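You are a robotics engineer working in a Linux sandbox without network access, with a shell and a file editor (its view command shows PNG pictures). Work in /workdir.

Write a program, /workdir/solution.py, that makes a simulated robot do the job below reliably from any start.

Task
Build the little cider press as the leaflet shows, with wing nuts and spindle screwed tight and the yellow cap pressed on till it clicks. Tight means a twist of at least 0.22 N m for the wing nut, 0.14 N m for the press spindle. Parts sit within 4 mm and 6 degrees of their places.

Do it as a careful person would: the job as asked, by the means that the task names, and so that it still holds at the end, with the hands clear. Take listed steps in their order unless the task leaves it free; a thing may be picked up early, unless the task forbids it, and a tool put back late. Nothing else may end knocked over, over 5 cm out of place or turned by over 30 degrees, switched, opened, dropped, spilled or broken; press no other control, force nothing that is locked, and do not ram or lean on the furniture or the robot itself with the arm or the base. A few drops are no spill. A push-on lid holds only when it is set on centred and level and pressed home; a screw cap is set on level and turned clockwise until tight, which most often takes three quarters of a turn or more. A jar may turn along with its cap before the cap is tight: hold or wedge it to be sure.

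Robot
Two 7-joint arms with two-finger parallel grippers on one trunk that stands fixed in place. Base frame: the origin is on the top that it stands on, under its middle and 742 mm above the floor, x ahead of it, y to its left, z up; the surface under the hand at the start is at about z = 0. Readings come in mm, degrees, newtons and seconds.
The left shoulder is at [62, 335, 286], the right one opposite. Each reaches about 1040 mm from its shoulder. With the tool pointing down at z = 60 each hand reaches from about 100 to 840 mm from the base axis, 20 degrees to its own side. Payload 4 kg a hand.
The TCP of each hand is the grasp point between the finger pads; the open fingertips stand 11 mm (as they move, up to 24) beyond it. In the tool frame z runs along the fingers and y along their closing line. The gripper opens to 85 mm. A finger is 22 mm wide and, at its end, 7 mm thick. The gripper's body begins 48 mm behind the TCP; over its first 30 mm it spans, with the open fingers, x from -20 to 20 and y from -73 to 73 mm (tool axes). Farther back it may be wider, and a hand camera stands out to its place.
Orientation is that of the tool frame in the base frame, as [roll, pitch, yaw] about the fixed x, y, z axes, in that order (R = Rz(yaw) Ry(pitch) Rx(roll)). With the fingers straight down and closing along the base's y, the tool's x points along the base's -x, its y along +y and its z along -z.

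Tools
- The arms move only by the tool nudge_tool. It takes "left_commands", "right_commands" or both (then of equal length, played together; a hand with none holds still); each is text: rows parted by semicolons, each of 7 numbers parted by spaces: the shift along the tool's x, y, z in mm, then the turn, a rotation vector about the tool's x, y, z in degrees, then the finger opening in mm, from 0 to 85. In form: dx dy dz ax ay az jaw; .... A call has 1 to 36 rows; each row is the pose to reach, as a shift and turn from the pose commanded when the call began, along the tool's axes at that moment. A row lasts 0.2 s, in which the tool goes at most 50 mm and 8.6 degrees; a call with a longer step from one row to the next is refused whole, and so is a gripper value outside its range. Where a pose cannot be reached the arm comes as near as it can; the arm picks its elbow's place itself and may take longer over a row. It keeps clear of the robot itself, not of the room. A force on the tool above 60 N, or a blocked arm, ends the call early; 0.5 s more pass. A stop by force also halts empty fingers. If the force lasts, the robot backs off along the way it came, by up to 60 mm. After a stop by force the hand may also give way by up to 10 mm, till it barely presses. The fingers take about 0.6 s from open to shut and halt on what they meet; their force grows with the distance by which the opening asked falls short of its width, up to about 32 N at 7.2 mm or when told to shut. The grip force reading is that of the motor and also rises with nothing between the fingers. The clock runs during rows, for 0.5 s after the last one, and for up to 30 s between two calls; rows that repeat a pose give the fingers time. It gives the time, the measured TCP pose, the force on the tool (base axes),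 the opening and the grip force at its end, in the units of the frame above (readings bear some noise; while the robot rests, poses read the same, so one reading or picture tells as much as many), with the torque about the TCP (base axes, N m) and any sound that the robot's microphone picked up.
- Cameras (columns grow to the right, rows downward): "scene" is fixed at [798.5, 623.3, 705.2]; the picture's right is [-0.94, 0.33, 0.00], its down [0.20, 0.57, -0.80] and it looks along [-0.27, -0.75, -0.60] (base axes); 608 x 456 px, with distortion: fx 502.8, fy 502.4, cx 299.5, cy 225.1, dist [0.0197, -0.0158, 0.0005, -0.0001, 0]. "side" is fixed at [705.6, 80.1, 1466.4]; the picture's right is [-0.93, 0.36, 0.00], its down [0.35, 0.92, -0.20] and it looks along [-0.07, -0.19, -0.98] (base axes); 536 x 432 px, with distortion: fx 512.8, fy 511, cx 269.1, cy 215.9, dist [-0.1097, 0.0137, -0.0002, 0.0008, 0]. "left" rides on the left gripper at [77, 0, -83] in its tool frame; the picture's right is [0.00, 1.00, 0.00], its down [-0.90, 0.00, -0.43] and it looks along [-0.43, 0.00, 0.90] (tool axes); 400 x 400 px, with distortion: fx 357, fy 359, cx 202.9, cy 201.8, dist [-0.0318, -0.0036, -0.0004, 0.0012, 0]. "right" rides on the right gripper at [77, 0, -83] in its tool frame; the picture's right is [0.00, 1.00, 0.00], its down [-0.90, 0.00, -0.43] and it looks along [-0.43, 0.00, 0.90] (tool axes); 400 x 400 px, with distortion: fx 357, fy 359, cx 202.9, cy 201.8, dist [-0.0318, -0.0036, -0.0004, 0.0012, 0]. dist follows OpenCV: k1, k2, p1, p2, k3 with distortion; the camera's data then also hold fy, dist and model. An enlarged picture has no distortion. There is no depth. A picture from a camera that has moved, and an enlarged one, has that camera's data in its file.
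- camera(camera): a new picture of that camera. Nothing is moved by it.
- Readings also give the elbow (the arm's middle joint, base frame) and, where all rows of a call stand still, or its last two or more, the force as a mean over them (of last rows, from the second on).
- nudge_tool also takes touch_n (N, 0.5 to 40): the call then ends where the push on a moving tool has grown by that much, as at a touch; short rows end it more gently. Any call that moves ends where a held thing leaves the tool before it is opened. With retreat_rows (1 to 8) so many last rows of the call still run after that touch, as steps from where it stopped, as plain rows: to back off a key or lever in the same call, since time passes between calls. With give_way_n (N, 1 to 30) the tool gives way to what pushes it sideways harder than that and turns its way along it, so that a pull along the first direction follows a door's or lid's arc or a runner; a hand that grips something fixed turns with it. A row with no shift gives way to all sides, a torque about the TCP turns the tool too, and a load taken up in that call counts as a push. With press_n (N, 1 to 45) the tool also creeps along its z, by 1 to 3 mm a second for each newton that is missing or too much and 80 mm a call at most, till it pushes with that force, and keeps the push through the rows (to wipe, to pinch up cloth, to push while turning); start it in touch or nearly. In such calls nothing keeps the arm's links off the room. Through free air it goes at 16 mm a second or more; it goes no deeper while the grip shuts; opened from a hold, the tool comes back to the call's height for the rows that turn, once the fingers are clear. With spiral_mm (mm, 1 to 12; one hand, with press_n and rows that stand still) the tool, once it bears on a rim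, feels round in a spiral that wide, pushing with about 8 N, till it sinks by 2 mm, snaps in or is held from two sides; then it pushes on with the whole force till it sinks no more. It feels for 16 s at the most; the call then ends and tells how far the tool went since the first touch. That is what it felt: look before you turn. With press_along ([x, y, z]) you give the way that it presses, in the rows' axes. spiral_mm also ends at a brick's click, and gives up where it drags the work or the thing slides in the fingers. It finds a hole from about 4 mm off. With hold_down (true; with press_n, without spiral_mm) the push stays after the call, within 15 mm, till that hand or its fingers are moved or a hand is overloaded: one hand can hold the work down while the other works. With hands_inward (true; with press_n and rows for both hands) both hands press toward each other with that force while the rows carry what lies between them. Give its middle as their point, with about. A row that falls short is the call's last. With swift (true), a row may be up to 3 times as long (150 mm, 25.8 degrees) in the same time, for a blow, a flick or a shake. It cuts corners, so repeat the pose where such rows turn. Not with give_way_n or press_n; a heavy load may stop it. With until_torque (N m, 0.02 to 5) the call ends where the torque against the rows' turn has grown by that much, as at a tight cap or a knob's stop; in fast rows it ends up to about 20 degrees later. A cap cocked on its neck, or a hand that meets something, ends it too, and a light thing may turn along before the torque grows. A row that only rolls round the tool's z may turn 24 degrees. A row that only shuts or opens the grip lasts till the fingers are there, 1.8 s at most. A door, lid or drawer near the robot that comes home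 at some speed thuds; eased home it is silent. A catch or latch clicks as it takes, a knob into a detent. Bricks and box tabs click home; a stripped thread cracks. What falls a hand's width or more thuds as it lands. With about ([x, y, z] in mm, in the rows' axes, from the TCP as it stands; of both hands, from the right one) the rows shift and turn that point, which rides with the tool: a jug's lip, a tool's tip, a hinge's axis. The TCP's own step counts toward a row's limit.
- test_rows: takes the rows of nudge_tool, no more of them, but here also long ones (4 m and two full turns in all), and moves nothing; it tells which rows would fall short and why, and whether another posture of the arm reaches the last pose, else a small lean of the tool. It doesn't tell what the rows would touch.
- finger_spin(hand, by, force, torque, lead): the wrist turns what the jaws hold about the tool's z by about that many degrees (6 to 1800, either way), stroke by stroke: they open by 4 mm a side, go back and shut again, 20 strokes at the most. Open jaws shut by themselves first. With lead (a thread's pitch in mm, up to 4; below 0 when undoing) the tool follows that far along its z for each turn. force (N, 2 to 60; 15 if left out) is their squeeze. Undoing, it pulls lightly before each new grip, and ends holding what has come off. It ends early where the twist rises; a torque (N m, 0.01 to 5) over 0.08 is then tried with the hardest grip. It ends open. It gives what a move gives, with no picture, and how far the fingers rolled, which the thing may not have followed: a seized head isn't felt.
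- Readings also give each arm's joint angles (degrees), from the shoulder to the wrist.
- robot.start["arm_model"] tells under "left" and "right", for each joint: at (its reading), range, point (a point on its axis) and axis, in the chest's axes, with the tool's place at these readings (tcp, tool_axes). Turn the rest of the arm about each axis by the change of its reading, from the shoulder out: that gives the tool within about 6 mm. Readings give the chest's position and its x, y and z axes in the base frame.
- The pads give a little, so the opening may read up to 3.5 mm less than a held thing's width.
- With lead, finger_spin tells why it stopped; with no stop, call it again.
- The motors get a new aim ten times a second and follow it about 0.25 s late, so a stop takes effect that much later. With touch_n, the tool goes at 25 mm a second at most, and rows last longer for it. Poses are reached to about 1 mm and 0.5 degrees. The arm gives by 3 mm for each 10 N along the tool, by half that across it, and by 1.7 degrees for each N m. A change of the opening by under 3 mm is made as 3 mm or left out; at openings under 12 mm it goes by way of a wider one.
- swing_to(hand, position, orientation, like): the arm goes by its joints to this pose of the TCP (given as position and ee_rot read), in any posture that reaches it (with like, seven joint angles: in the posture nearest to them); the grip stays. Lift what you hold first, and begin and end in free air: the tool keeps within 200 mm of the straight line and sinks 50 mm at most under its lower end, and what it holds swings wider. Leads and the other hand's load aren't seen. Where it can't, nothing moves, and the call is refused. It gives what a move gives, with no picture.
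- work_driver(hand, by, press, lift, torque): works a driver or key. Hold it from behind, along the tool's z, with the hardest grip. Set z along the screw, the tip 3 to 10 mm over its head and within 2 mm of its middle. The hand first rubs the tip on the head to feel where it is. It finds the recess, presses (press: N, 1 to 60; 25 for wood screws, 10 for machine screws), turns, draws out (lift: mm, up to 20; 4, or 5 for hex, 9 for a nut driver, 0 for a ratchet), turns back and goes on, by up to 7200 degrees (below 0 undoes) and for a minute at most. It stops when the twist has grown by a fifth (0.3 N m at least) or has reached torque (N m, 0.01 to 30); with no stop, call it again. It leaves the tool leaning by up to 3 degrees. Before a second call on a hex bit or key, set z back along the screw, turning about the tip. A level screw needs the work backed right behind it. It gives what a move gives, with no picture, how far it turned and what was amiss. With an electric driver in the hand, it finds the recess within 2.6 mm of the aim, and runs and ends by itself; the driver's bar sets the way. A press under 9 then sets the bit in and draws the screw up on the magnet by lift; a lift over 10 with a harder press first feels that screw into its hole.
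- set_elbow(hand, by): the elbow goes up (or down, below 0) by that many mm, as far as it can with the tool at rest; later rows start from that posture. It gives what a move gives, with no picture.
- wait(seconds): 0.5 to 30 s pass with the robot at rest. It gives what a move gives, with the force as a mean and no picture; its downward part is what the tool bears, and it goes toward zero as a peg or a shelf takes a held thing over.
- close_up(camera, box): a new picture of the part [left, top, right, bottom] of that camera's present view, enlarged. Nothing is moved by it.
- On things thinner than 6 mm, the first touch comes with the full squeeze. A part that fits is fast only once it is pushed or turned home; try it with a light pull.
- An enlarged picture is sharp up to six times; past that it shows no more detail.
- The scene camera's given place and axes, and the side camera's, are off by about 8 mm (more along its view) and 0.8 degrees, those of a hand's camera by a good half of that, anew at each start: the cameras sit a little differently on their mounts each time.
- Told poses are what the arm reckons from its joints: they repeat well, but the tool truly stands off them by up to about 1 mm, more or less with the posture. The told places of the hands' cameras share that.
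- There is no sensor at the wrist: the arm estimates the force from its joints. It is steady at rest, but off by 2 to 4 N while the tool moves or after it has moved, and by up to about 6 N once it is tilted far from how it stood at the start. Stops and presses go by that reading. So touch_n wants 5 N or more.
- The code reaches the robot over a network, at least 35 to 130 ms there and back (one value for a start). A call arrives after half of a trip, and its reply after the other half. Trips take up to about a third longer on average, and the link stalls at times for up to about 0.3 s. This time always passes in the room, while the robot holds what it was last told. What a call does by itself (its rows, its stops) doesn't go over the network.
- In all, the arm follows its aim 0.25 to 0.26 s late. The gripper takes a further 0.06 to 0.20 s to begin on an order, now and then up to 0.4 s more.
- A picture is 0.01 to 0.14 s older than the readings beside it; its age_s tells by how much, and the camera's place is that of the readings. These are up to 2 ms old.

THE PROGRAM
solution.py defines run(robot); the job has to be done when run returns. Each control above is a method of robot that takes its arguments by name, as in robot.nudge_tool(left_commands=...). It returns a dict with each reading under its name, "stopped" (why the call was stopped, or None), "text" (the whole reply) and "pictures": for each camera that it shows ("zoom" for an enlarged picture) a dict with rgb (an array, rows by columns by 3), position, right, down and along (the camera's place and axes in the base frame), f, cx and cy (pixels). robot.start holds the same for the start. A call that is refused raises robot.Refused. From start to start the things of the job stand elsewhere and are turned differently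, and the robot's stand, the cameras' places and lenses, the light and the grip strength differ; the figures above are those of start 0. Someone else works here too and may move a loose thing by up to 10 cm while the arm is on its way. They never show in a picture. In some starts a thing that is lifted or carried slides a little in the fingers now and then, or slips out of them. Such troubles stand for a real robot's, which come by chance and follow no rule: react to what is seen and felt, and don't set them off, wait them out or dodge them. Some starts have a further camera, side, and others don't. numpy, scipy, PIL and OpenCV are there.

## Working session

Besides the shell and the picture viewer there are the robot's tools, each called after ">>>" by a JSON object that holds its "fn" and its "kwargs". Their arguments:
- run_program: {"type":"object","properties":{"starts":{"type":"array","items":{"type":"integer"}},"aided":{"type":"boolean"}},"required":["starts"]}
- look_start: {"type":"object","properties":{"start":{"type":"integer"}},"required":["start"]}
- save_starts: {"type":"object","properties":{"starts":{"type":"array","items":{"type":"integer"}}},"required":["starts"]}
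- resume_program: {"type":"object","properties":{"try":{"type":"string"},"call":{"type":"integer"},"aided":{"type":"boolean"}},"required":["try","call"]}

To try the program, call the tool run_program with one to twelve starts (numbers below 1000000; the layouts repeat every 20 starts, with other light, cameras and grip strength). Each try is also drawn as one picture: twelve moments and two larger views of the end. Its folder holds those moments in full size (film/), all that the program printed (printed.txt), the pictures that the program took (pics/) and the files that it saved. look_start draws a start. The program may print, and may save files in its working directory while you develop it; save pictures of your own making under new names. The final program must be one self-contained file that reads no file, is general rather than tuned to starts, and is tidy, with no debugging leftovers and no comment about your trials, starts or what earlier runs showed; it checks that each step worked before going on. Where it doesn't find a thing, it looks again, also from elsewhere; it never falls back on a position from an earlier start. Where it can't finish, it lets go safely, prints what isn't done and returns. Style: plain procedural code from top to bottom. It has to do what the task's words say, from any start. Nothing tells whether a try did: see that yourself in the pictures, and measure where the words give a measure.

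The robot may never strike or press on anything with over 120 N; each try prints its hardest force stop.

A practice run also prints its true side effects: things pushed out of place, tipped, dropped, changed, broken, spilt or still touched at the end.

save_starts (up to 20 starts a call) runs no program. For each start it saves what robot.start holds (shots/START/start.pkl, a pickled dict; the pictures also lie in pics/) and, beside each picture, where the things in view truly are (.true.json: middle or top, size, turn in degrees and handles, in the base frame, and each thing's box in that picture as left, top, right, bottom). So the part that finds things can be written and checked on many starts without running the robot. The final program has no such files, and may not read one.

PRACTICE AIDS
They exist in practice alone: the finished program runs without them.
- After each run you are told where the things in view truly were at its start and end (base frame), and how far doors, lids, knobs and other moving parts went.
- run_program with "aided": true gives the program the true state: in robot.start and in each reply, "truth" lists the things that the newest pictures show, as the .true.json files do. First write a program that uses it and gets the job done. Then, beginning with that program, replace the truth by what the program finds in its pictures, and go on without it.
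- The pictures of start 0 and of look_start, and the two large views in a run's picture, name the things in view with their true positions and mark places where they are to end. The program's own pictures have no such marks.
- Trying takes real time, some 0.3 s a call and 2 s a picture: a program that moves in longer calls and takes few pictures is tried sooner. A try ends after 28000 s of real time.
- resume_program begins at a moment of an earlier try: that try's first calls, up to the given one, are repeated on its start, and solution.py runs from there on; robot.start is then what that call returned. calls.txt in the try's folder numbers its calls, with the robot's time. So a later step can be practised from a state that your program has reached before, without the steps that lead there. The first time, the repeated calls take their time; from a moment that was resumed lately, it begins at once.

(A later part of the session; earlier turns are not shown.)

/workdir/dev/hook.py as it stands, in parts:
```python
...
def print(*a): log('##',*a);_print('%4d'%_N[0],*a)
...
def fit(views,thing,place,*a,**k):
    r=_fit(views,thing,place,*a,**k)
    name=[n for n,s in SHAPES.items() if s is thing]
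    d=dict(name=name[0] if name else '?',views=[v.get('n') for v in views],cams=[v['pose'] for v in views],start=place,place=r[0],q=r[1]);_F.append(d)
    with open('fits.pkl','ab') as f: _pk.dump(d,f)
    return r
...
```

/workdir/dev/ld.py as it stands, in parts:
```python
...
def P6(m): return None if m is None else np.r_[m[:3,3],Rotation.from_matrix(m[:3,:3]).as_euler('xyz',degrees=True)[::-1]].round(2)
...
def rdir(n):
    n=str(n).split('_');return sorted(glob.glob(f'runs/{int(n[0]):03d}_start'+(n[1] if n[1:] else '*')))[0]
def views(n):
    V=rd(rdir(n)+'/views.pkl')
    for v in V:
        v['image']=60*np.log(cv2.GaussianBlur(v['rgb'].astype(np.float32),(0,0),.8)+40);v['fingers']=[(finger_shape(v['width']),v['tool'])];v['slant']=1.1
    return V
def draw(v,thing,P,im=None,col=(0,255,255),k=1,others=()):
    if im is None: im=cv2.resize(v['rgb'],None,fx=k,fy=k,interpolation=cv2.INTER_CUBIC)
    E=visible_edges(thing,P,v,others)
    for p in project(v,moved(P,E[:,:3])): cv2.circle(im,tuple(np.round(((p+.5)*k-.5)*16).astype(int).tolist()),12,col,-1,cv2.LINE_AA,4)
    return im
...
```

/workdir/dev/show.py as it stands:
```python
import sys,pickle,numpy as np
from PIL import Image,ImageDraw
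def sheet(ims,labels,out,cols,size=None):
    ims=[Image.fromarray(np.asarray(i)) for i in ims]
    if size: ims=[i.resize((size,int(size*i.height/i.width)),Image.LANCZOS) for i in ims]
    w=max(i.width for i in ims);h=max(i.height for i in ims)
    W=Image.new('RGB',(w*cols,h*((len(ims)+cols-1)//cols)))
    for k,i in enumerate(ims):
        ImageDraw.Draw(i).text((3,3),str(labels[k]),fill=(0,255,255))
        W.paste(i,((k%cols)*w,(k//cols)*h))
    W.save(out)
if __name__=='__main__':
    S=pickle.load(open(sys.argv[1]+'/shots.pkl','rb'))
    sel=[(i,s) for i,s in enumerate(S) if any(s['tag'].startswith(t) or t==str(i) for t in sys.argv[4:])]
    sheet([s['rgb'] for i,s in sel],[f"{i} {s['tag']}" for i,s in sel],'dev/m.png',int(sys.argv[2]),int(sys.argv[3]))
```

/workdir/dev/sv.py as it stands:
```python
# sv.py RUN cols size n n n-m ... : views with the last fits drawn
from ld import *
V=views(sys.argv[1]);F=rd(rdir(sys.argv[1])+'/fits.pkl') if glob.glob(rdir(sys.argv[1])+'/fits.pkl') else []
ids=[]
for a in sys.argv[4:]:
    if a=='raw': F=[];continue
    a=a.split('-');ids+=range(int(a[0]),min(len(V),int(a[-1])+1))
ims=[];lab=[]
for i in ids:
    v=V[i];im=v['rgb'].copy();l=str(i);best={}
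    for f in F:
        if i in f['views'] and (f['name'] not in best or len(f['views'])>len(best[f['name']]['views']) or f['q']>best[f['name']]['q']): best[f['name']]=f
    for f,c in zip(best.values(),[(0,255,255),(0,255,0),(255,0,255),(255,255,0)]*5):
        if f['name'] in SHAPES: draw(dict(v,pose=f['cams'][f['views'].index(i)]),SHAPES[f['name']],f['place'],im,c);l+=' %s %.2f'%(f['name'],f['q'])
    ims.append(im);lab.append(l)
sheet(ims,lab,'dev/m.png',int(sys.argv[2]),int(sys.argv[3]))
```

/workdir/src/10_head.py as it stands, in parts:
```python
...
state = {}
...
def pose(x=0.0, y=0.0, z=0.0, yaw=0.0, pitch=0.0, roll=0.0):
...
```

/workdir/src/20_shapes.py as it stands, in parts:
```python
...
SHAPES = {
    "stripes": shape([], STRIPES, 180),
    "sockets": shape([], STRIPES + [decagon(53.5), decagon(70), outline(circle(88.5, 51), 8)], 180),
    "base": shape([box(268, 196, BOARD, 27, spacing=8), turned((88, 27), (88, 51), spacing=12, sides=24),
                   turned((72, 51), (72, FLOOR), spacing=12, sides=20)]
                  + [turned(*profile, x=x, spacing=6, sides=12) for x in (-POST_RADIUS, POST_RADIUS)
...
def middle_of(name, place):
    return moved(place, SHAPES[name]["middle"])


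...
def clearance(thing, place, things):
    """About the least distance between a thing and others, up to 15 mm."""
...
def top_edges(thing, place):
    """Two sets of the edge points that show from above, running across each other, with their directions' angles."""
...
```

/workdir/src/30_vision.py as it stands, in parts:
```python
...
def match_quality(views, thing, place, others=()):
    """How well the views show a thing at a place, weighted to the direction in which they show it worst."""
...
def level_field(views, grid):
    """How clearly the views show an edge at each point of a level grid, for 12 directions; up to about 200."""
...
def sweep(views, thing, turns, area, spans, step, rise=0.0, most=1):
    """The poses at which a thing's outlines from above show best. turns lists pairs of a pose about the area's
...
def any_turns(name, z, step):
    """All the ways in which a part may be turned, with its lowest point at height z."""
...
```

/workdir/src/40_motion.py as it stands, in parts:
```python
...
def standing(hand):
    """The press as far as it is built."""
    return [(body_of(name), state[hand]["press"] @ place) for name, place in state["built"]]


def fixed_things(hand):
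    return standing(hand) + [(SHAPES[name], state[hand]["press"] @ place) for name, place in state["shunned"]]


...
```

View /workdir/dev/m.png

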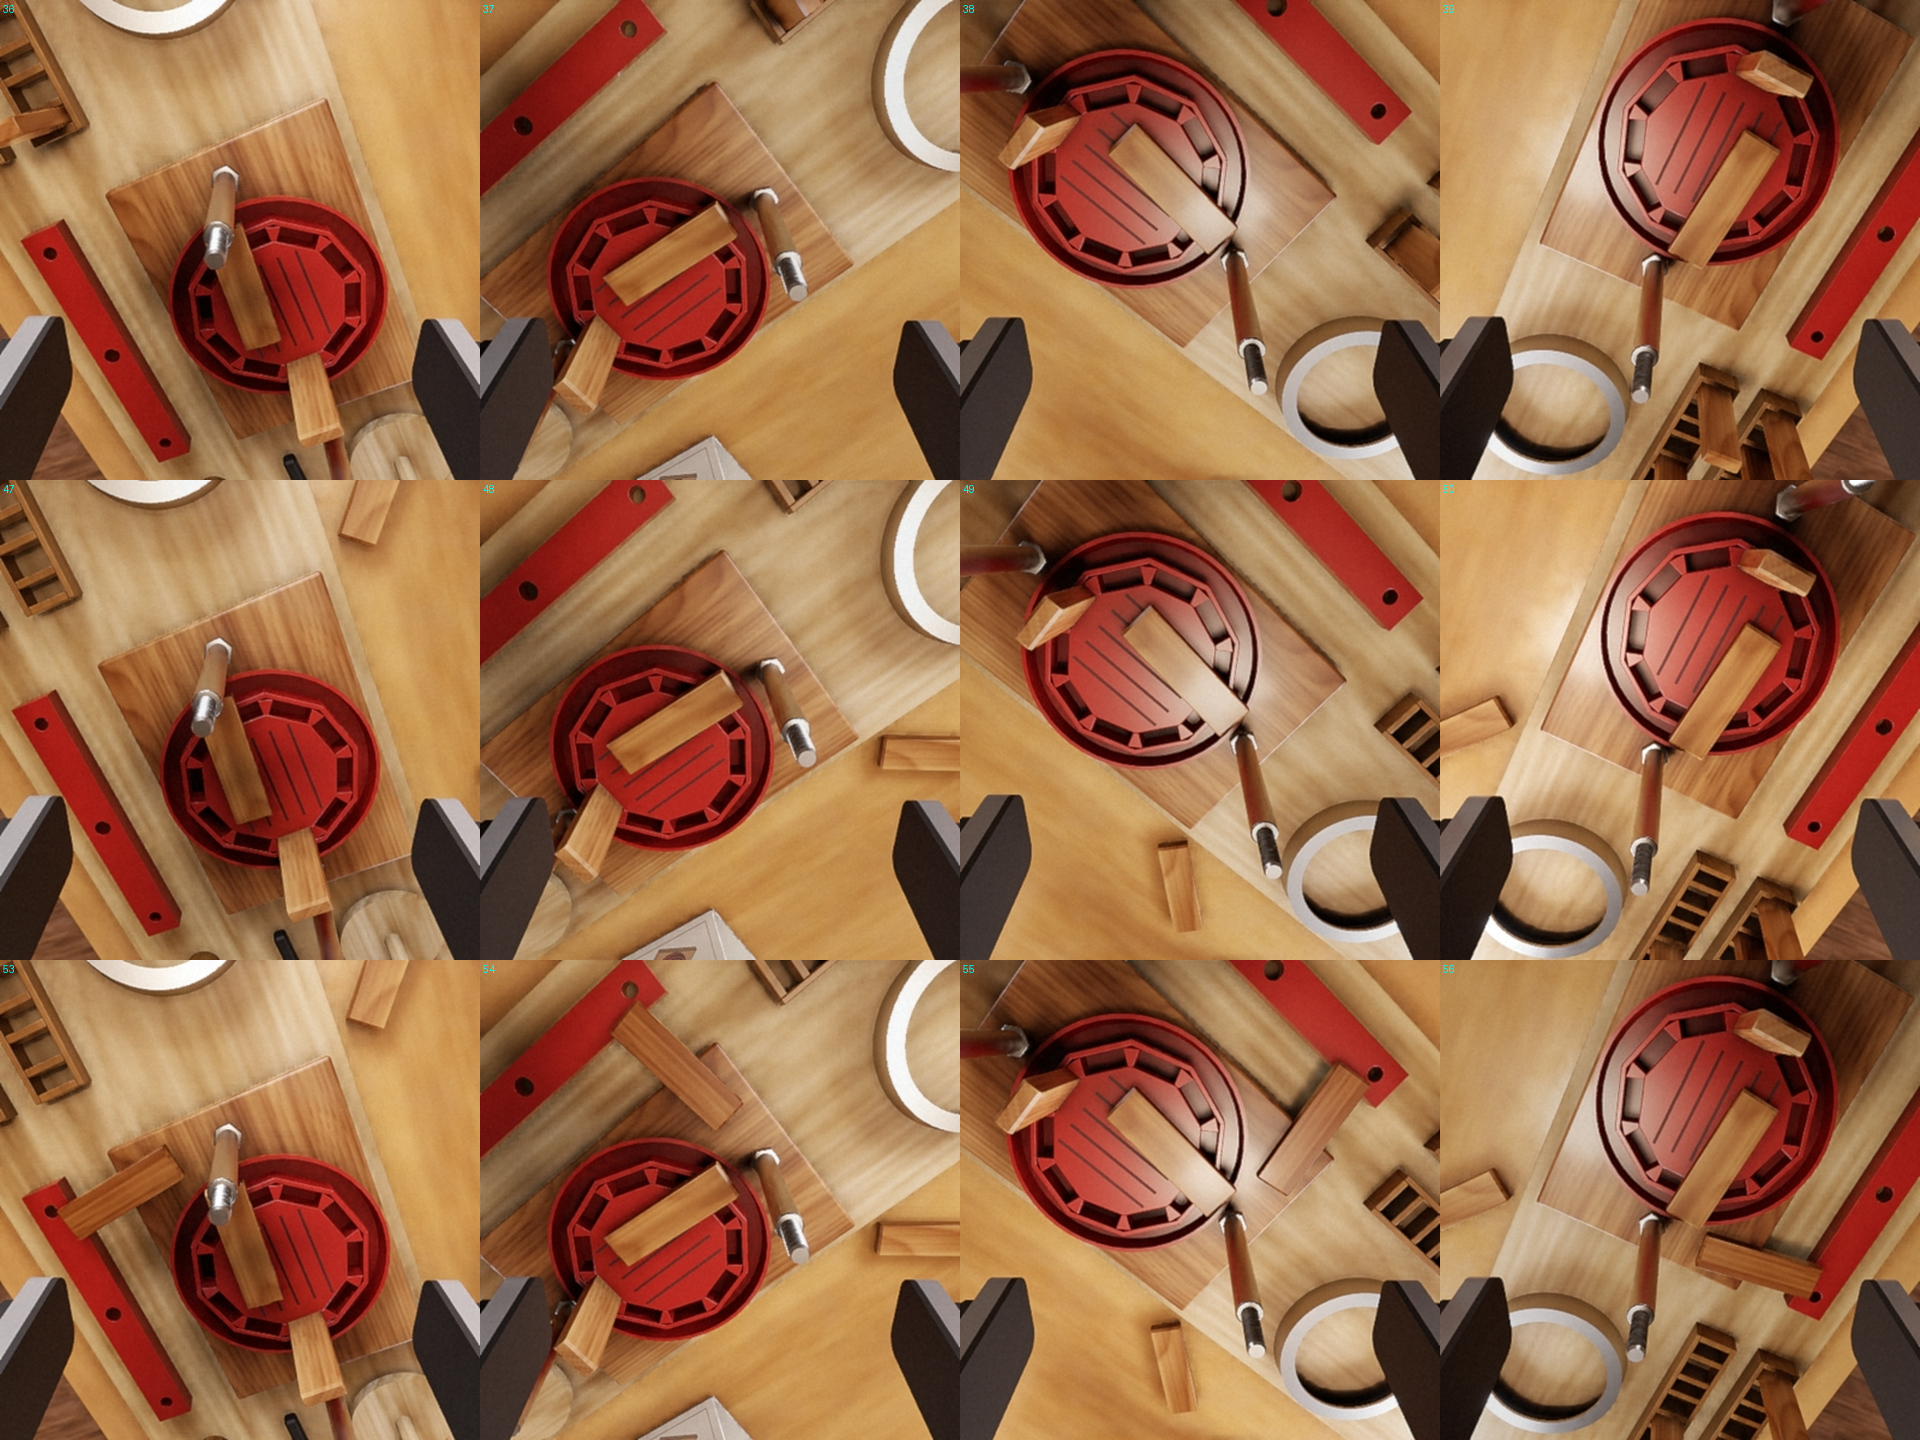

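```bash
cd /workdir && grep -h "spot stave\|pin_down\|search" runs/021_start6/log.txt | cut -c1-330 | head -50
```

```text
  88  133.2 spot stave v[17, 18, 19, 20, 21, 22, 23, 24] 0.58[232, -275, 64, 0] 0.53[330, -177, 65, 0] 0.50[362, -145, 64, 0] 0.47[378, -224, 65, 0] 0.44[410, -193, 64, 0] 0.41[265, -242, 64, 0] 0.31[325, -269, 65, 0] 0.29[361, -241, 64, 0] 0.26[293, -302, 64, 0] 0.22[568, -160, 64, 0] 0.20[336, -279, 64, 0] 0.19[275, -236, 65, 
 152  259.0 spot stave v[36, 37, 38, 39] 0.12[343, -10, 65, 0]x 0.08[340, 15, 65, 0]x 0.08[314, 30, 65, 0]x 0.08[318, 17, 64, 0]x 0.08[332, 3, 65, 0]x 0.06[419, -59, 65, 0]x 0.06[385, -78, 64, 0]x 0.06[315, -12, 65, 0]x 0.06[416, -101, 64, 0] 0.05[402, -70, 65, 0]x 0.05[349, -109, 65, 0] 0.04[349, -29, 64, 0]x 0.04[486, 154, 65,
 152  259.0 spot stave v[36, 37, 38, 39] 0.40[517, -7, 250, 64]x 0.33[455, -85, 227, 66]x 0.31[464, -74, 202, 63]x 0.17[506, -115, 54, 50] 0.16[503, -18, 198, 62]x 0.16[442, -34, 242, 67]x 0.15[519, -72, 122, 91]x 0.15[483, -86, 21, 90]x 0.15[447, -63, 242, 60]x 0.15[521, 10, 75, 46] 0.14[447, 111, 95, 31]x 0.14[437, -51, 251, 6
 152  259.0 search stave [387.  20. 217.] -> None cpu 60
 193  354.2 spot stave v[47, 48, 49, 50] 0.17[347, -9, 65, 0]x 0.14[325, 13, 65, 0]x 0.13[334, 3, 64, 0]x 0.12[342, 18, 65, 0]x 0.07[349, -28, 65, 0]x 0.07[416, -101, 65, 0] 0.06[516, 101, 65, 0]x 0.06[420, -58, 65, 0]x 0.05[498, 126, 64, 0]x 0.05[431, -56, 65, 0]x 0.04[305, 0, 65, 0] 0.04[378, -42, 64, 0]x 0.03[351, -107, 65, 0
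 193  354.2 spot stave v[47, 48, 49, 50] 0.51[318, 70, 20, 87]x 0.47[485, -91, 21, 90]x 0.44[519, -2, 250, 64]x 0.28[508, 8, 239, 82]x 0.27[449, 122, 97, 31]x 0.27[429, -50, 54, 47]x 0.25[481, 124, 92, 15]x 0.24[444, -54, 251, 61]x 0.19[511, -76, 144, 88]x 0.18[444, 109, 99, 35]x 0.16[520, -67, 121, 90]x 0.15[362, -96, 67, 37] 0
 193  354.2 search stave [389.  28.  90.] -> None cpu 53
 218  429.0 spot stave v[53, 54, 55, 56] 0.21[346, -8, 64, 0]x 0.13[346, 19, 65, 0]x 0.10[325, 11, 65, 0]x 0.10[403, -74, 65, 0]x 0.08[316, 27, 64, 0]x 0.08[506, 127, 64, 0]x 0.07[385, -70, 65, 0]x 0.06[348, -57, 64, 0] 0.06[351, -28, 65, 0]x 0.05[418, -103, 64, 0] 0.04[416, -86, 65, 0]x 0.04[515, 100, 64, 0]x 0.03[488, 154, 64,
 218  429.0 spot stave v[53, 54, 55, 56] 0.49[430, -67, 33, 87]x 0.46[461, -12, 25, 82]x 0.31[420, 69, 62, 84]x 0.25[513, -84, 142, 88]x 0.23[471, -23, 24, 76]x 0.23[501, 27, 226, 71]x 0.22[453, -44, 255, 47]x 0.20[491, -35, 24, 75]x 0.17[506, -116, 53, 50] 0.17[452, -87, 34, 83]x 0.16[431, 102, 260, 35]x 0.16[524, -73, 121, 90]
 218  429.0 search stave [388.  19. 218.] -> None cpu 52
 297  550.5 spot stave v[70, 71, 72, 73] 0.14[83, 11, 65, 0] 0.11[270, -229, 64, 0] 0.11[299, -205, 65, 0] 0.09[248, -237, 64, 0]x 0.09[260, -239, 64, 0] 0.08[318, -214, 65, 0] 0.08[166, -81, 65, 0]x 0.07[321, -202, 64, 0] 0.05[74, -144, 64, 0] 0.04[288, -61, 64, 0] 0.04[129, -164, 65, 0] 0.04[296, 23, 65, 0]x 0.03[313, -47, 64,
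 297  550.5 spot stave v[70, 71, 72, 73] 0.62[176, -85, 36, 71] 0.50[302, -205, 32, 88]x 0.44[264, -241, 32, 91] 0.43[332, -177, 31, 89]x 0.34[274, -236, 26, 86]x 0.27[225, -135, 12, 89]x 0.25[106, -106, 51, 87] 0.24[146, -222, 26, 89] 0.22[117, -120, 34, 86]x 0.21[178, -35, 49, 88] 0.21[166, -32, 31, 67] 0.21[246, -14, 19, 86]x
 306  578.1 pin_down stave [175.9 -85.1  36.7] [-134.3    1.3   70.1] possible True v[74, 75, 76] q0.56 0.56 0.26 0.38 0.26 
 306  578.1 search stave [ 198. -104.   58.] -> [ 211.5 -119.3   18.8 -134.3    1.3   70.1] cpu 15
 329  618.3 spot stave v[79, 80, 81, 82] 0.09[300, -188, 64, 0] 0.07[355, -28, 64, 0]x 0.07[369, -151, 65, 0] 0.06[224, 40, 64, 0] 0.05[357, -173, 64, 0] 0.05[259, -121, 64, 0] 0.04[245, -88, 64, 0] 0.03[395, -114, 65, 0] 0.03[285, -181, 64, 0] 0.02[402, -145, 64, 0] 0.02[372, -138, 64, 0] 0.02[413, -25, 65, 0]x 0.02[285, 2, 64,
 329  618.3 spot stave v[79, 80, 81, 82] 0.59[419, 35, 61, 87]x 0.58[428, -70, 39, 91] 0.38[332, -176, 27, 86]x 0.35[459, -13, 36, 83]x 0.35[437, -58, 27, 88]x 0.34[438, -157, 29, 89]x 0.33[490, -100, 21, 74]x 0.31[310, 50, 40, 63]x 0.30[456, 62, 69, 69]x 0.30[474, -22, 38, 85]x 0.29[373, -133, 23, 72]x 0.28[375, -184, 27, 87]x 
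 338  663.5 pin_down stave [428.8 -69.6  37.5] [-126.8   -1.5   90.1] possible True v[83, 84, 85] q0.71 0.47 0.39 0.26 0.21 
 338  663.5 search stave [352. -53. 275.] -> [ 386.7  -38.2   37.4 -126.8   -1.5  -89.9] cpu 52
 368  727.8 spot stave v[88, 89, 90, 91] 0.22[555, 117, 65, 0]x 0.18[523, 152, 65, 0]x 0.14[559, 243, 65, 0] 0.13[546, 241, 64, 0] 0.13[550, 171, 65, 0] 0.13[576, 255, 65, 0] 0.09[525, 238, 64, 0]x 0.08[548, 222, 65, 0]x 0.07[507, 128, 65, 0]x 0.07[558, 262, 64, 0]x 0.07[351, 10, 65, 0]x 0.06[533, 260, 64, 0] 0.06[541, 136, 64, 
 368  727.8 spot stave v[88, 89, 90, 91] 0.71[420, 33, 64, 90] 0.53[523, 184, 31, 78] 0.41[313, 18, 24, 87]x 0.32[309, -7, 20, 90]x 0.24[426, 170, 25, 78]x 0.24[322, 20, 35, 90]x 0.20[567, 247, 40, 66]x 0.16[490, 253, 235, 37]x 0.15[552, 163, 244, 33]x 0.13[538, 74, 233, 66]x 0.11[526, 70, 215, 43]x 0.10[438, 92, 112, 58] 0.09[4
 377  773.1 pin_down stave [420.2  33.4  63.6] [-47.9  -0.9  89.7] possible True v[92, 93, 94] q0.82 0.82 0.62 0.49 0.49 
 377  773.1 search stave [441. 130. 154.] -> [459.1  68.6  63.4 -47.9  -0.9  89.7] cpu 60
 394  806.0 spot stave v[96, 97, 98, 99] 0.53[346, -258, 64, 0] 0.48[313, -291, 64, 0] 0.45[298, -210, 65, 0] 0.21[279, -326, 65, 0] 0.19[322, -229, 65, 0] 0.18[293, -301, 64, 0] 0.18[338, -282, 64, 0] 0.14[288, -316, 65, 0] 0.14[308, -189, 64, 0] 0.13[318, -199, 65, 0] 0.13[370, -264, 65, 0] 0.12[366, -249, 65, 0] 0.12[328, -27
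 403  821.8 pin_down stave [ 346.2 -258.1   64.9] [135.3   0.1  -0.1] possible True v[100, 101, 102] q0.69 0.20 0.09 0.12 0.42 
 403  821.8 search stave [ 325. -269.   64.] -> [ 346.2 -258.1   12.   135.3    0.     0. ] cpu 4
```

```bash
cd /workdir && for s in 0 2; do grep -h "spot stave\|pin_down\|search\|FORCED" runs/021_start$s/log.txt | cut -c1-250; echo; done; ls runs/021_start6
```

```text
  88  128.9 spot stave v[17, 18, 19, 20, 21, 22, 23, 24] 0.59[560, -392, 65, 0] 0.58[559, -438, 65, 0] 0.53[627, -438, 65, 0] 0.52[626, -392, 65, 0] 0.48[559, -346, 65, 0] 0.44[559, -530, 64, 0] 0.29[627, -348, 64, 0] 0.28[562, -517, 64, 0] 0.25[559,
 135  216.3 FORCED DROP stave [ 474. -250.  275.] thud
 147  234.1 spot stave v[36, 37, 38, 39] 0.23[559, -349, 65, 0] 0.20[609, -356, 65, 0] 0.16[416, -266, 65, 0]x 0.15[469, -269, 65, 0]x 0.15[570, -367, 64, 0] 0.15[432, -269, 65, 0]x 0.13[397, -382, 64, 0] 0.12[455, -269, 65, 0]x 0.11[572, -355, 65, 0
 147  234.1 spot stave v[36, 37, 38, 39] 0.52[572, -255, 19, 91] 0.27[450, -156, 66, 87] 0.25[537, -231, 59, 45]x 0.25[574, -271, 236, 79]x 0.24[575, -130, 63, 46] 0.22[569, -142, 79, 47] 0.22[374, -330, 26, 88]x 0.19[559, -382, 74, 40]x 0.19[409, -1
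 156  278.3 pin_down stave [ 575.8 -253.7   16.5] [ -6.6 -14.5  89.8] possible False v[40, 41, 42] q0.54 0.55 0.54 0.49 0.43 
 165  294.6 pin_down stave [ 453.1 -144.3   52.6] [-179.5   -3.1   87.4] possible False v[43, 44, 45] q0.13 0.45 0.63 0.39 0.23 
 165  294.6 search stave [ 474. -250.  275.] -> None cpu 62
 195  341.1 FORCED DROP stave [ 483. -187.  214.] thud
 207  357.7 spot stave v[52, 53, 54, 55] 0.10[566, -52, 65, 0] 0.08[559, -288, 64, 0] 0.07[427, -242, 64, 0]x 0.06[553, -67, 65, 0]x 0.05[476, -249, 64, 0]x 0.04[458, -266, 65, 0]x 0.04[471, -237, 65, 0]x 0.04[608, -276, 65, 0]x 0.04[499, -252, 65, 0
 207  357.7 spot stave v[52, 53, 54, 55] 0.67[593, -247, 35, 89] 0.41[612, -84, 36, 75]x 0.41[562, -93, 251, 76]x 0.38[614, -219, 27, 91]x 0.34[596, -263, 25, 90]x 0.32[524, -75, 269, 15]x 0.30[590, -235, 22, 89]x 0.27[604, -177, 44, 79] 0.27[574, -3
 216  402.5 pin_down stave [ 592.4 -246.8   38.2] [104.3  -0.4  90.2] possible True v[56, 57, 58] q0.68 0.68 0.40 0.38 0.17 
 216  402.5 search stave [ 483. -187.  214.] -> [ 643.3 -233.9   38.   104.3   -0.4  -89.8] cpu 55
 244  451.8 spot stave v[61, 62, 63, 64] 0.12[516, 270, 65, 0] 0.11[520, 102, 65, 0]x 0.10[537, 269, 64, 0] 0.10[731, 205, 64, 0] 0.08[524, 115, 64, 0]x 0.08[549, 270, 64, 0] 0.07[619, 223, 65, 0] 0.07[679, 92, 64, 0] 0.06[701, 325, 65, 0] 0.06[732, 
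 244  451.8 spot stave v[61, 62, 63, 64] 0.28[744, 94, 48, 92] 0.27[495, 269, 8, 90]x 0.25[529, 90, 54, 48]x 0.24[478, 268, 10, 88]x 0.22[641, 221, 25, 88]x 0.20[591, 269, 10, 91]x 0.19[537, 145, 58, 46]x 0.17[724, 137, 56, 60] 0.16[741, 108, 58, 81]
 253  480.0 pin_down stave [753.9  84.3  85.2] [-159.   -31.6   14.4] possible True v[65, 66, 67] q-0.04 -0.03 -0.02 -0.06 0.04 
 253  480.0 search stave [617. 225.  41.] -> None cpu 16
 282  525.1 FORCED DROP stave [ 466. -305.  240.] thud
 294  544.1 spot stave v[74, 75, 76, 77] 0.19[443, -240, 65, 0]x 0.17[478, -245, 65, 0]x 0.16[456, -243, 65, 0]x 0.14[558, -195, 64, 0] 0.13[558, -422, 64, 0] 0.09[431, -242, 65, 0]x 0.09[480, -278, 64, 0]x 0.08[601, -294, 65, 0] 0.07[449, -279, 64, 
 294  544.1 spot stave v[74, 75, 76, 77] 0.70[574, -254, 17, 90] 0.55[559, -393, 28, 89]x 0.44[559, -437, 26, 85]x 0.42[558, -408, 28, 83]x 0.39[595, -436, 23, 92]x 0.34[489, -291, 42, 71] 0.32[559, -375, 29, 93]x 0.29[499, -296, 45, 71] 0.20[593, -4
 303  570.6 pin_down stave [ 574.3 -253.7   17.7] [174.    1.6  90.2] possible True v[78, 79, 80] q0.72 0.45 0.49 0.45 0.21 
 303  570.6 search stave [ 466. -305.  240.] -> [ 579.8 -201.5   17.5  174.     1.6  -89.8] cpu 14
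 324  600.8 spot stave v[83, 84, 85, 86] 0.33[627, -336, 64, 0] 0.17[440, -249, 64, 0]x 0.10[708, -216, 64, 0] 0.09[710, -298, 65, 0] 0.09[442, -348, 65, 0] 0.07[552, -384, 65, 0] 0.06[589, -334, 65, 0] 0.05[609, -359, 65, 0] 0.05[652, -331, 64, 0] 0
 333  616.1 pin_down stave [ 627.7 -338.2   65.1] [-0.1 -0.6 -2.2] possible True v[87, 88, 89] q0.54 0.15 -0.03 0.18 0.14 
 333  616.1 search stave [ 574. -254.   18.] -> [ 627.7 -338.2   12.    -0.1    0.     0. ] cpu 3

  88  134.5 spot stave v[17, 18, 19, 20, 21, 22, 23, 24] 0.46[577, -388, 65, 0] 0.45[510, -387, 65, 0] 0.45[509, -295, 65, 0] 0.44[510, -341, 65, 0] 0.43[510, -479, 64, 0] 0.42[576, -340, 65, 0] 0.39[578, -478, 64, 0] 0.28[517, -465, 65, 0] 0.26[572,
 125  199.4 spot stave v[32, 33, 34, 35] 0.63[509, -433, 64, 0] 0.55[509, -387, 64, 0] 0.54[509, -341, 65, 0] 0.52[577, -294, 64, 0] 0.50[577, -341, 64, 0] 0.48[509, -479, 64, 0] 0.41[509, -294, 64, 0] 0.35[578, -477, 64, 0] 0.29[510, -467, 64, 0] 0.
 134  215.3 pin_down stave [ 508.4 -432.8   65.7] [-0.   0.4  0.3] possible True v[36, 37, 38] q0.58 0.21 0.38 0.29 0.34 
 134  215.3 search stave [ 578. -386.  126.] -> [ 508.4 -432.8   12.    -0.     0.     0. ] cpu 3
 144  230.3 FORCED DROP stave [ 476. -310.  188.] None
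 156  248.5 spot stave v[41, 42, 43, 44] 0.56[509, -295, 64, 0] 0.51[508, -387, 64, 0] 0.35[566, -442, 64, 0] 0.32[509, -332, 64, 0] 0.22[581, -396, 65, 0] 0.21[570, -411, 65, 0] 0.19[574, -430, 64, 0] 0.18[577, -298, 64, 0] 0.16[574, -310, 65, 0] 0.
 165  264.6 pin_down stave [ 508.5 -295.1   65.9] [0.3 0.  0. ] possible True v[45, 46, 47] q0.59 0.13 0.12 0.04 0.22 
 165  264.6 search stave [ 476. -310.  188.] -> [ 508.5 -295.1   12.     0.3    0.     0. ] cpu 4
 197  319.2 FORCED DROP stave [ 416. -181.  274.] thud
 209  337.2 spot stave v[54, 55, 56, 57] 0.13[546, -317, 64, 0] 0.12[528, -48, 65, 0] 0.11[364, -211, 64, 0]x 0.09[531, -299, 64, 0] 0.09[428, -193, 65, 0]x 0.09[365, -240, 65, 0]x 0.08[518, -313, 65, 0] 0.08[382, -213, 64, 0]x 0.07[546, -289, 65, 0]
 209  337.2 spot stave v[54, 55, 56, 57] 0.68[492, -256, 35, 88]x 0.27[503, -251, 28, 85]x 0.24[552, -52, 50, 71]x 0.23[323, -280, 27, 89]x 0.20[547, -63, 65, 77]x 0.19[516, -316, 130, 11] 0.18[536, -165, 234, 86]x 0.18[521, -119, 153, 62]x 0.18[330,
 209  337.2 search stave [ 416. -181.  274.] -> None cpu 54
 225  393.4 spot stave v[59, 60, 61, 62] 0.52[577, -341, 64, 0] 0.51[577, -295, 64, 0] 0.25[605, -405, 65, 0] 0.23[577, -423, 64, 0] 0.20[589, -420, 65, 0] 0.18[506, -332, 64, 0] 0.12[590, -332, 65, 0] 0.10[419, -214, 64, 0]x 0.07[621, -388, 65, 0] 0
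 234  409.7 pin_down stave [ 576.2 -341.4   65.2] [179.8  -0.3   0.4] possible True v[63, 64, 65] q0.55 0.11 0.08 0.08 0.09 
 234  409.7 search stave [ 509. -295.   64.] -> [ 576.2 -341.4   12.   179.8    0.     0. ] cpu 4
 270  472.3 FORCED DROP stave [ 435. -183.  273.] thud
 282  491.5 spot stave v[73, 74, 75, 76] 0.15[566, -305, 65, 0] 0.12[385, -210, 65, 0]x 0.07[552, -307, 65, 0] 0.07[387, -317, 65, 0] 0.07[361, -212, 65, 0]x 0.07[530, -50, 65, 0] 0.06[569, -293, 65, 0] 0.06[536, -298, 64, 0] 0.06[373, -215, 64, 0]x 
 282  491.5 spot stave v[73, 74, 75, 76] 0.61[492, -257, 37, 90] 0.48[496, -185, 37, 65] 0.41[554, -166, 232, 90]x 0.30[553, -177, 248, 65]x 0.27[511, -253, 27, 89]x 0.21[334, -145, 236, 75]x 0.17[440, -285, 255, 31]x 0.17[412, -55, 94, 27]x 0.14[484
 291  536.3 pin_down stave [ 492.1 -255.9   39.6] [20.2 -0.1 88.6] possible True v[77, 78, 79] q0.66 0.66 0.46 0.26 0.27 
 291  536.3 search stave [ 435. -183.  273.] -> [ 474.  -206.6   38.3   20.2   -0.1   88.6] cpu 55
 293  546.5   send travel<search right 15 [ 486.3 -311.   267.4 -104.2   -3.8  179. ] e [ 4.1 -2.4 -2.4 -1.  -2.2 -0.4] F [0.3 1.4 1.9] T [-0.18  0.02  0.05] w 85.2  {'stops so far': '1, the hardest at 74 N'} [16.0, 19.8, 15.7, 90.4, -1.9, 72.5, -104
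 294  547.3   send travel<search right 1 [ 485.1 -306.8  264.6 -104.8   -6.2 -180. ] e [ 0.1 -0.2 -0.  -0.   0.2  0.2] F [0.1 0.8 1.6] T [-0.14  0.08  0.15] w 85.2  {'stops so far': '1, the hardest at 74 N'} 
 297  551.8   send travel<search right 13 [ 539.1 -276.1  264.6  -29.6   -6.1  179.6] e [-0.1  0.3 -0.1 -0.4  0.1  0. ] F [1.9 0.4 1.3] T [-0.31  0.41  0.  ] w 85.2  {'stops so far': '1, the hardest at 74 N'} 
 300  556.4   send travel<search right 14 [ 519.6 -212.8  264.1   50.3   -5.8 -179.9] e [-0.3 -0.4  0.4  0.1 -0.2  0.1] F [1.2 0.2 0.3] T [-0.17  0.01  0.15] w 85.2  {'stops so far': '1, the hardest at 74 N'} 
 303  560.9   send travel<search right 13 [ 457.5 -218.3  264.2  125.3   -6.1  179.9] e [-0.4 -0.5  0.3 -0.1  0.1  0.1] F [1.2 0.8 0.8] T [-0.08  0.23  0.19] w 85.2  {'stops so far': '1, the hardest at 74 N'} 
 305  562.0 spot stave v[80, 81, 82, 83] 0.40[576, -294, 65, 0] 0.16[382, -192, 64, 0]x 0.12[575, -324, 64, 0]x 0.11[599, -341, 64, 0] 0.11[567, -275, 65, 0] 0.10[554, -278, 64, 0] 0.07[580, -306, 64, 0] 0.07[459, -190, 64, 0]x 0.06[530, -290, 65, 0]
 306  565.7   send travel<search right 7 [ 566.2 -286.7  190.3  119.6   -6.2 -179.7] e [ 0.1  0.3  0.6  0.3  0.2 -0.1] F [0.3 1.5 1.5] T [-0.16  0.14 -0.03] w 85.2  {'stops so far': '1, the hardest at 74 N'} 
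 309  571.3   send travel<search right 19 [ 587.  -287.5  191.5    4.6   -6.1  179.9] e [ 0.2 -0.3 -0.6 -0.1  0.1 -0.1] F [1.  1.4 1.3] T [-0.03  0.32 -0.11] w 85.2  {'stops so far': '1, the hardest at 74 N'} 
 312  577.0   send travel<search right 19 [ 577.2 -306.2  190.3 -110.5   -6.  -179.9] e [-0.2  0.3  0.5  0.1  0.   0. ] F [ 0.4  2.3 -0.1] T [-0.27  0.03  0.  ] w 85.2  {'stops so far': '1, the hardest at 74 N'} 
 314  578.1 pin_down stave [ 576.7 -294.6   65.7] [-179.9   -0.1   -0.2] possible True v[84, 85, 86] q0.59 0.35 0.25 0.19 0.17 
 314  578.1 search stave [ 492. -256.   40.] -> [ 576.7 -294.6   12.  -179.9    0.     0. ] cpu 3

calls.txt
film
film.png
fits.pkl
log.txt
pics
printed.txt
solution.py
state.pkl
state_104.pkl
state_138.pkl
state_181.pkl
state_204.pkl
state_285.pkl
state_317.pkl
state_353.pkl
state_382.pkl
views.pkl
```

```bash
cd /workdir
cat > dev/t6.py <<'E'
from ld import *
import ld
def load(n,call):
    state.clear();state.update(pickle.load(open(rdir(n)+f'/state_{call}.pkl','rb')))
if __name__=='__main__':
    load('21_6',138);V=views('21_6')[36:40];thing=SHAPES['stave']
    T=pose(459.1,68.6,63.4,-47.9,-0.9,89.7)
    print(middle_of('stave',T),match_quality(V,thing,T,standing('left')),fit(V,thing,T,(3,3,3,6,6,6),(3,2),standing('left'))[1], clearance(thing,T,fixed_things('left')))
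    for g in top_edges(thing,T):
        print(len(g));
        vals=[]
        for p in g:
            grid=np.dstack(np.broadcast_arrays(p[0]+2.5*np.arange(-8,9)[None],p[1]+2.5*np.arange(-8,9)[:,None],p[2]))
            vals.append(level_field(V,grid)[int(round(p[3]/15))%12,8,8])
        print(np.array(vals).round())
    t=time.time()
    for P in sweep(V,thing,any_turns('stave',0,2.5),pose(387,20),(135,135),2.5,215,most=12): print(middle_of('stave',P).round(),P6(P)[3:])
    print(time.time()-t)
E
python3 dev/t6.py
```

```text
[420.14  33.41  63.67] 0.09363252498785986 0.15651128959940291 -0.8137413403064926
32
[198. 198.  20.  46. 107. 120. 108. 166. 180. 153. 196. 203. 218. 225. 224. 227. 220. -54. -25.  57. 140. 135. 121. 149. 181. 190. 206. 221. 226. 230. 200. 199.]
32
[-116.   38.   18.    9.   20.   25.   -3. -169. -198.  -34.   -0.    1.  -15.  -11.   11. -146.  -29.  -84.  -55.   17.  -33.  -72.  -72.  -14.  -15.  -70.  -28.   33.   14.  -34.  -43.  -17.]
[424.  45.  47.] [135.14 -21.14  68.96]
[492. -98.  21.] [-43.64 -22.    77.32]
[422.  80.  41.] [-45.48 -67.5   90.  ]
[432.  65.  50.] [-60.23  67.18  79.87]
[432.  28.  51.] [-49.35  67.5   90.  ]
[352.  53.  23.] [ 1.37 66.24 70.24]
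[417.  92.  40.] [  0.    90.   -46.45]
[420.  62.  68.] [72.73 55.11 36.45]
[437.  42.  34.] [137.37   0.    54.78]
[482. -88.  23.] [-50.86  44.87  84.47]
[467. 110.  88.] [140.    -2.99   7.24]
[440. -35. 245.] [-17.   -38.89  53.77]
53.105536222457886<sys>:0: UserWarning: Gimbal lock detected. Setting third angle to zero since it is not possible to uniquely determine all angles.
```

```bash
cd /workdir && cat > dev/t7.py <<'E'
from t6 import *
load('21_6',138);V=views('21_6')[36:40];thing=SHAPES['stave']
T=pose(459.1,68.6,63.4,-47.9,-0.9,89.7)
best=None
for dx in range(-12,13,4):
  for dy in range(-12,13,4):
    P,q=fit(V,thing,pose(dx,dy)@T,(3,3,3,6,6,6),(3,2),standing('left'))
    if best is None or q>best[1]: best=P,q
print(middle_of('stave',best[0]),P6(best[0]),best[1])
T=best[0]
for g in top_edges(thing,T):
        vals=[]
        for p in g:
            grid=np.dstack(np.broadcast_arrays(p[0]+2.5*np.arange(-8,9)[None],p[1]+2.5*np.arange(-8,9)[:,None],p[2]))
            vals.append(level_field(V,grid)[int(round(p[3]/15))%12,8,8])
        print(np.array(vals).round()); print(g.round()[:,2])
sheet([draw(v,thing,T,k=2) for v in V],list('abcd'),'dev/m.png',2,800)
E
python3 dev/t7.py
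```

```text
[424.01  37.8   63.11] [464.14  71.65  63.4  -49.87  -1.4   90.31] 0.7435815027126174
[ 47. -14.  87. 187. 162. 121. 212. 218. 161. 203. 215. 218. 225. 222. 223. 222. 148.  94.  71. 147. 135. 128. 159. 177. 201. 207. 221. 229. 231. 212. 202. 114.]
[69. 68. 69. 69. 69. 69. 69. 69. 69. 69. 70. 70. 70. 70. 70. 70. 70. 68. 69. 69. 69. 69. 69. 69. 69. 69. 69. 69. 69. 69. 69. 69.]
[ 54. 195. 219. 218. 217. 213. 191.  98.  92. 207. 213. 200. 192. 202. 176.  -0.  34.  63.  56.  51.  42.  61.  21. -33.  -5.  74.  78.  49.   7.  42.  14. -61.]
[68. 68. 68. 67. 67. 67. 67. 67. 69. 69. 69. 69. 69. 70. 70. 70. 67. 67. 67. 67. 67. 67. 67. 67. 69. 69. 69. 69. 69. 69. 69. 69.]
```

View /workdir/dev/m.png

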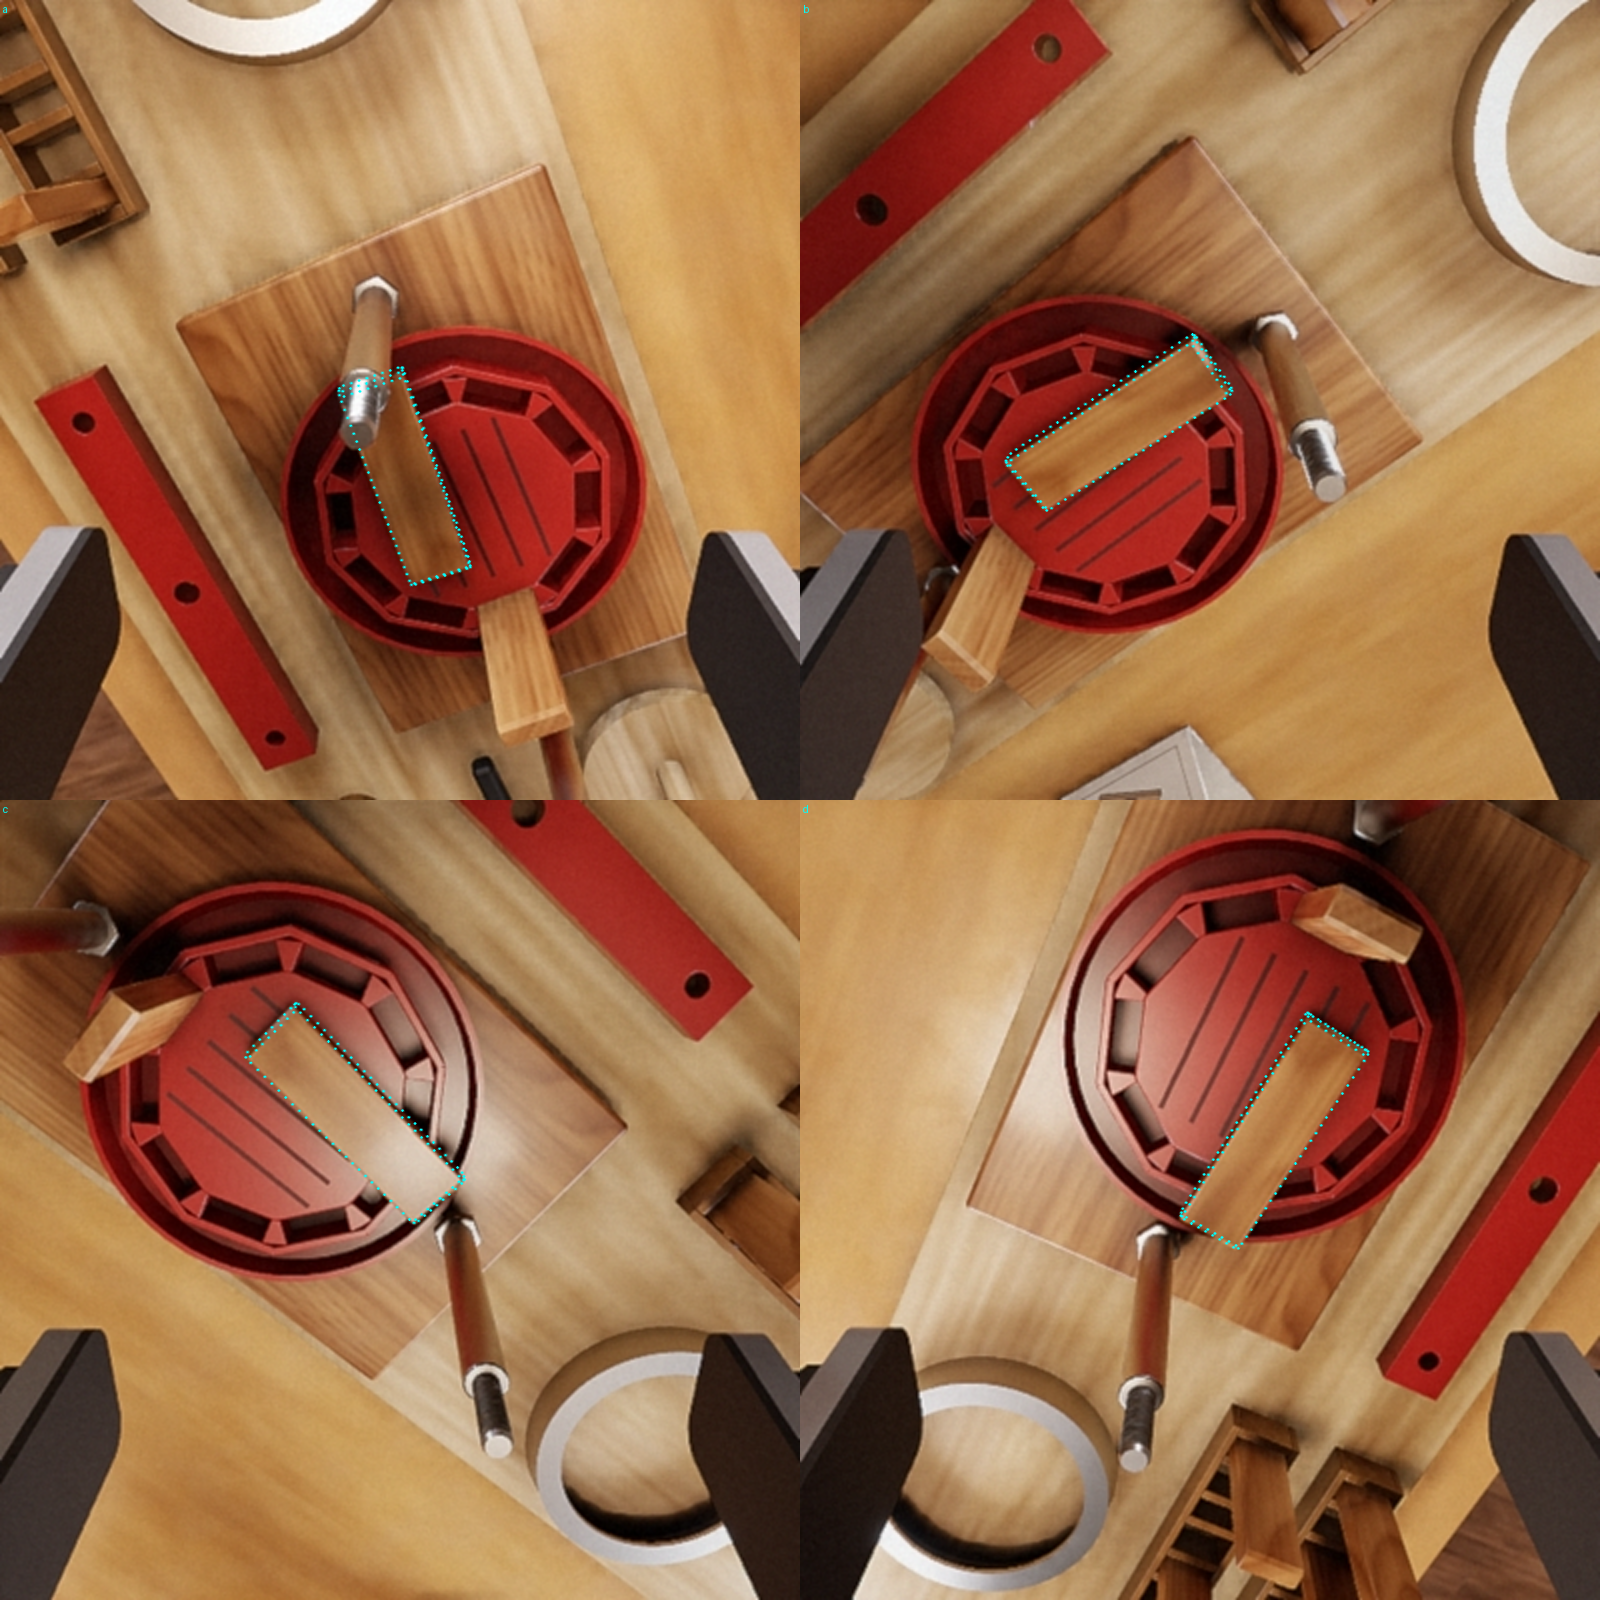

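```bash
cd /workdir && python3 dev/sv.py 21_6 5 380 raw 25-29 17-24 && cp dev/m.png dev/m1.png && grep -h "stave views" runs/021_start*/log.txt; for s in 0 2 6; do ls runs/021_start$s | grep state | tr '\n' ' '; echo; done
```

```text
 103  165.9 stave views [25, 26, 27, 28, 29]
 103  170.6 stave views [25, 26, 27, 28, 29]
 104  173.5 stave views [25, 26, 27, 28, 29]
state.pkl state_103.pkl state_135.pkl state_195.pkl state_230.pkl state_282.pkl state_312.pkl 
state.pkl state_103.pkl state_113.pkl state_144.pkl state_197.pkl state_213.pkl state_270.pkl state_292.pkl 
state.pkl state_104.pkl state_138.pkl state_181.pkl state_204.pkl state_285.pkl state_317.pkl state_353.pkl state_382.pkl 
```

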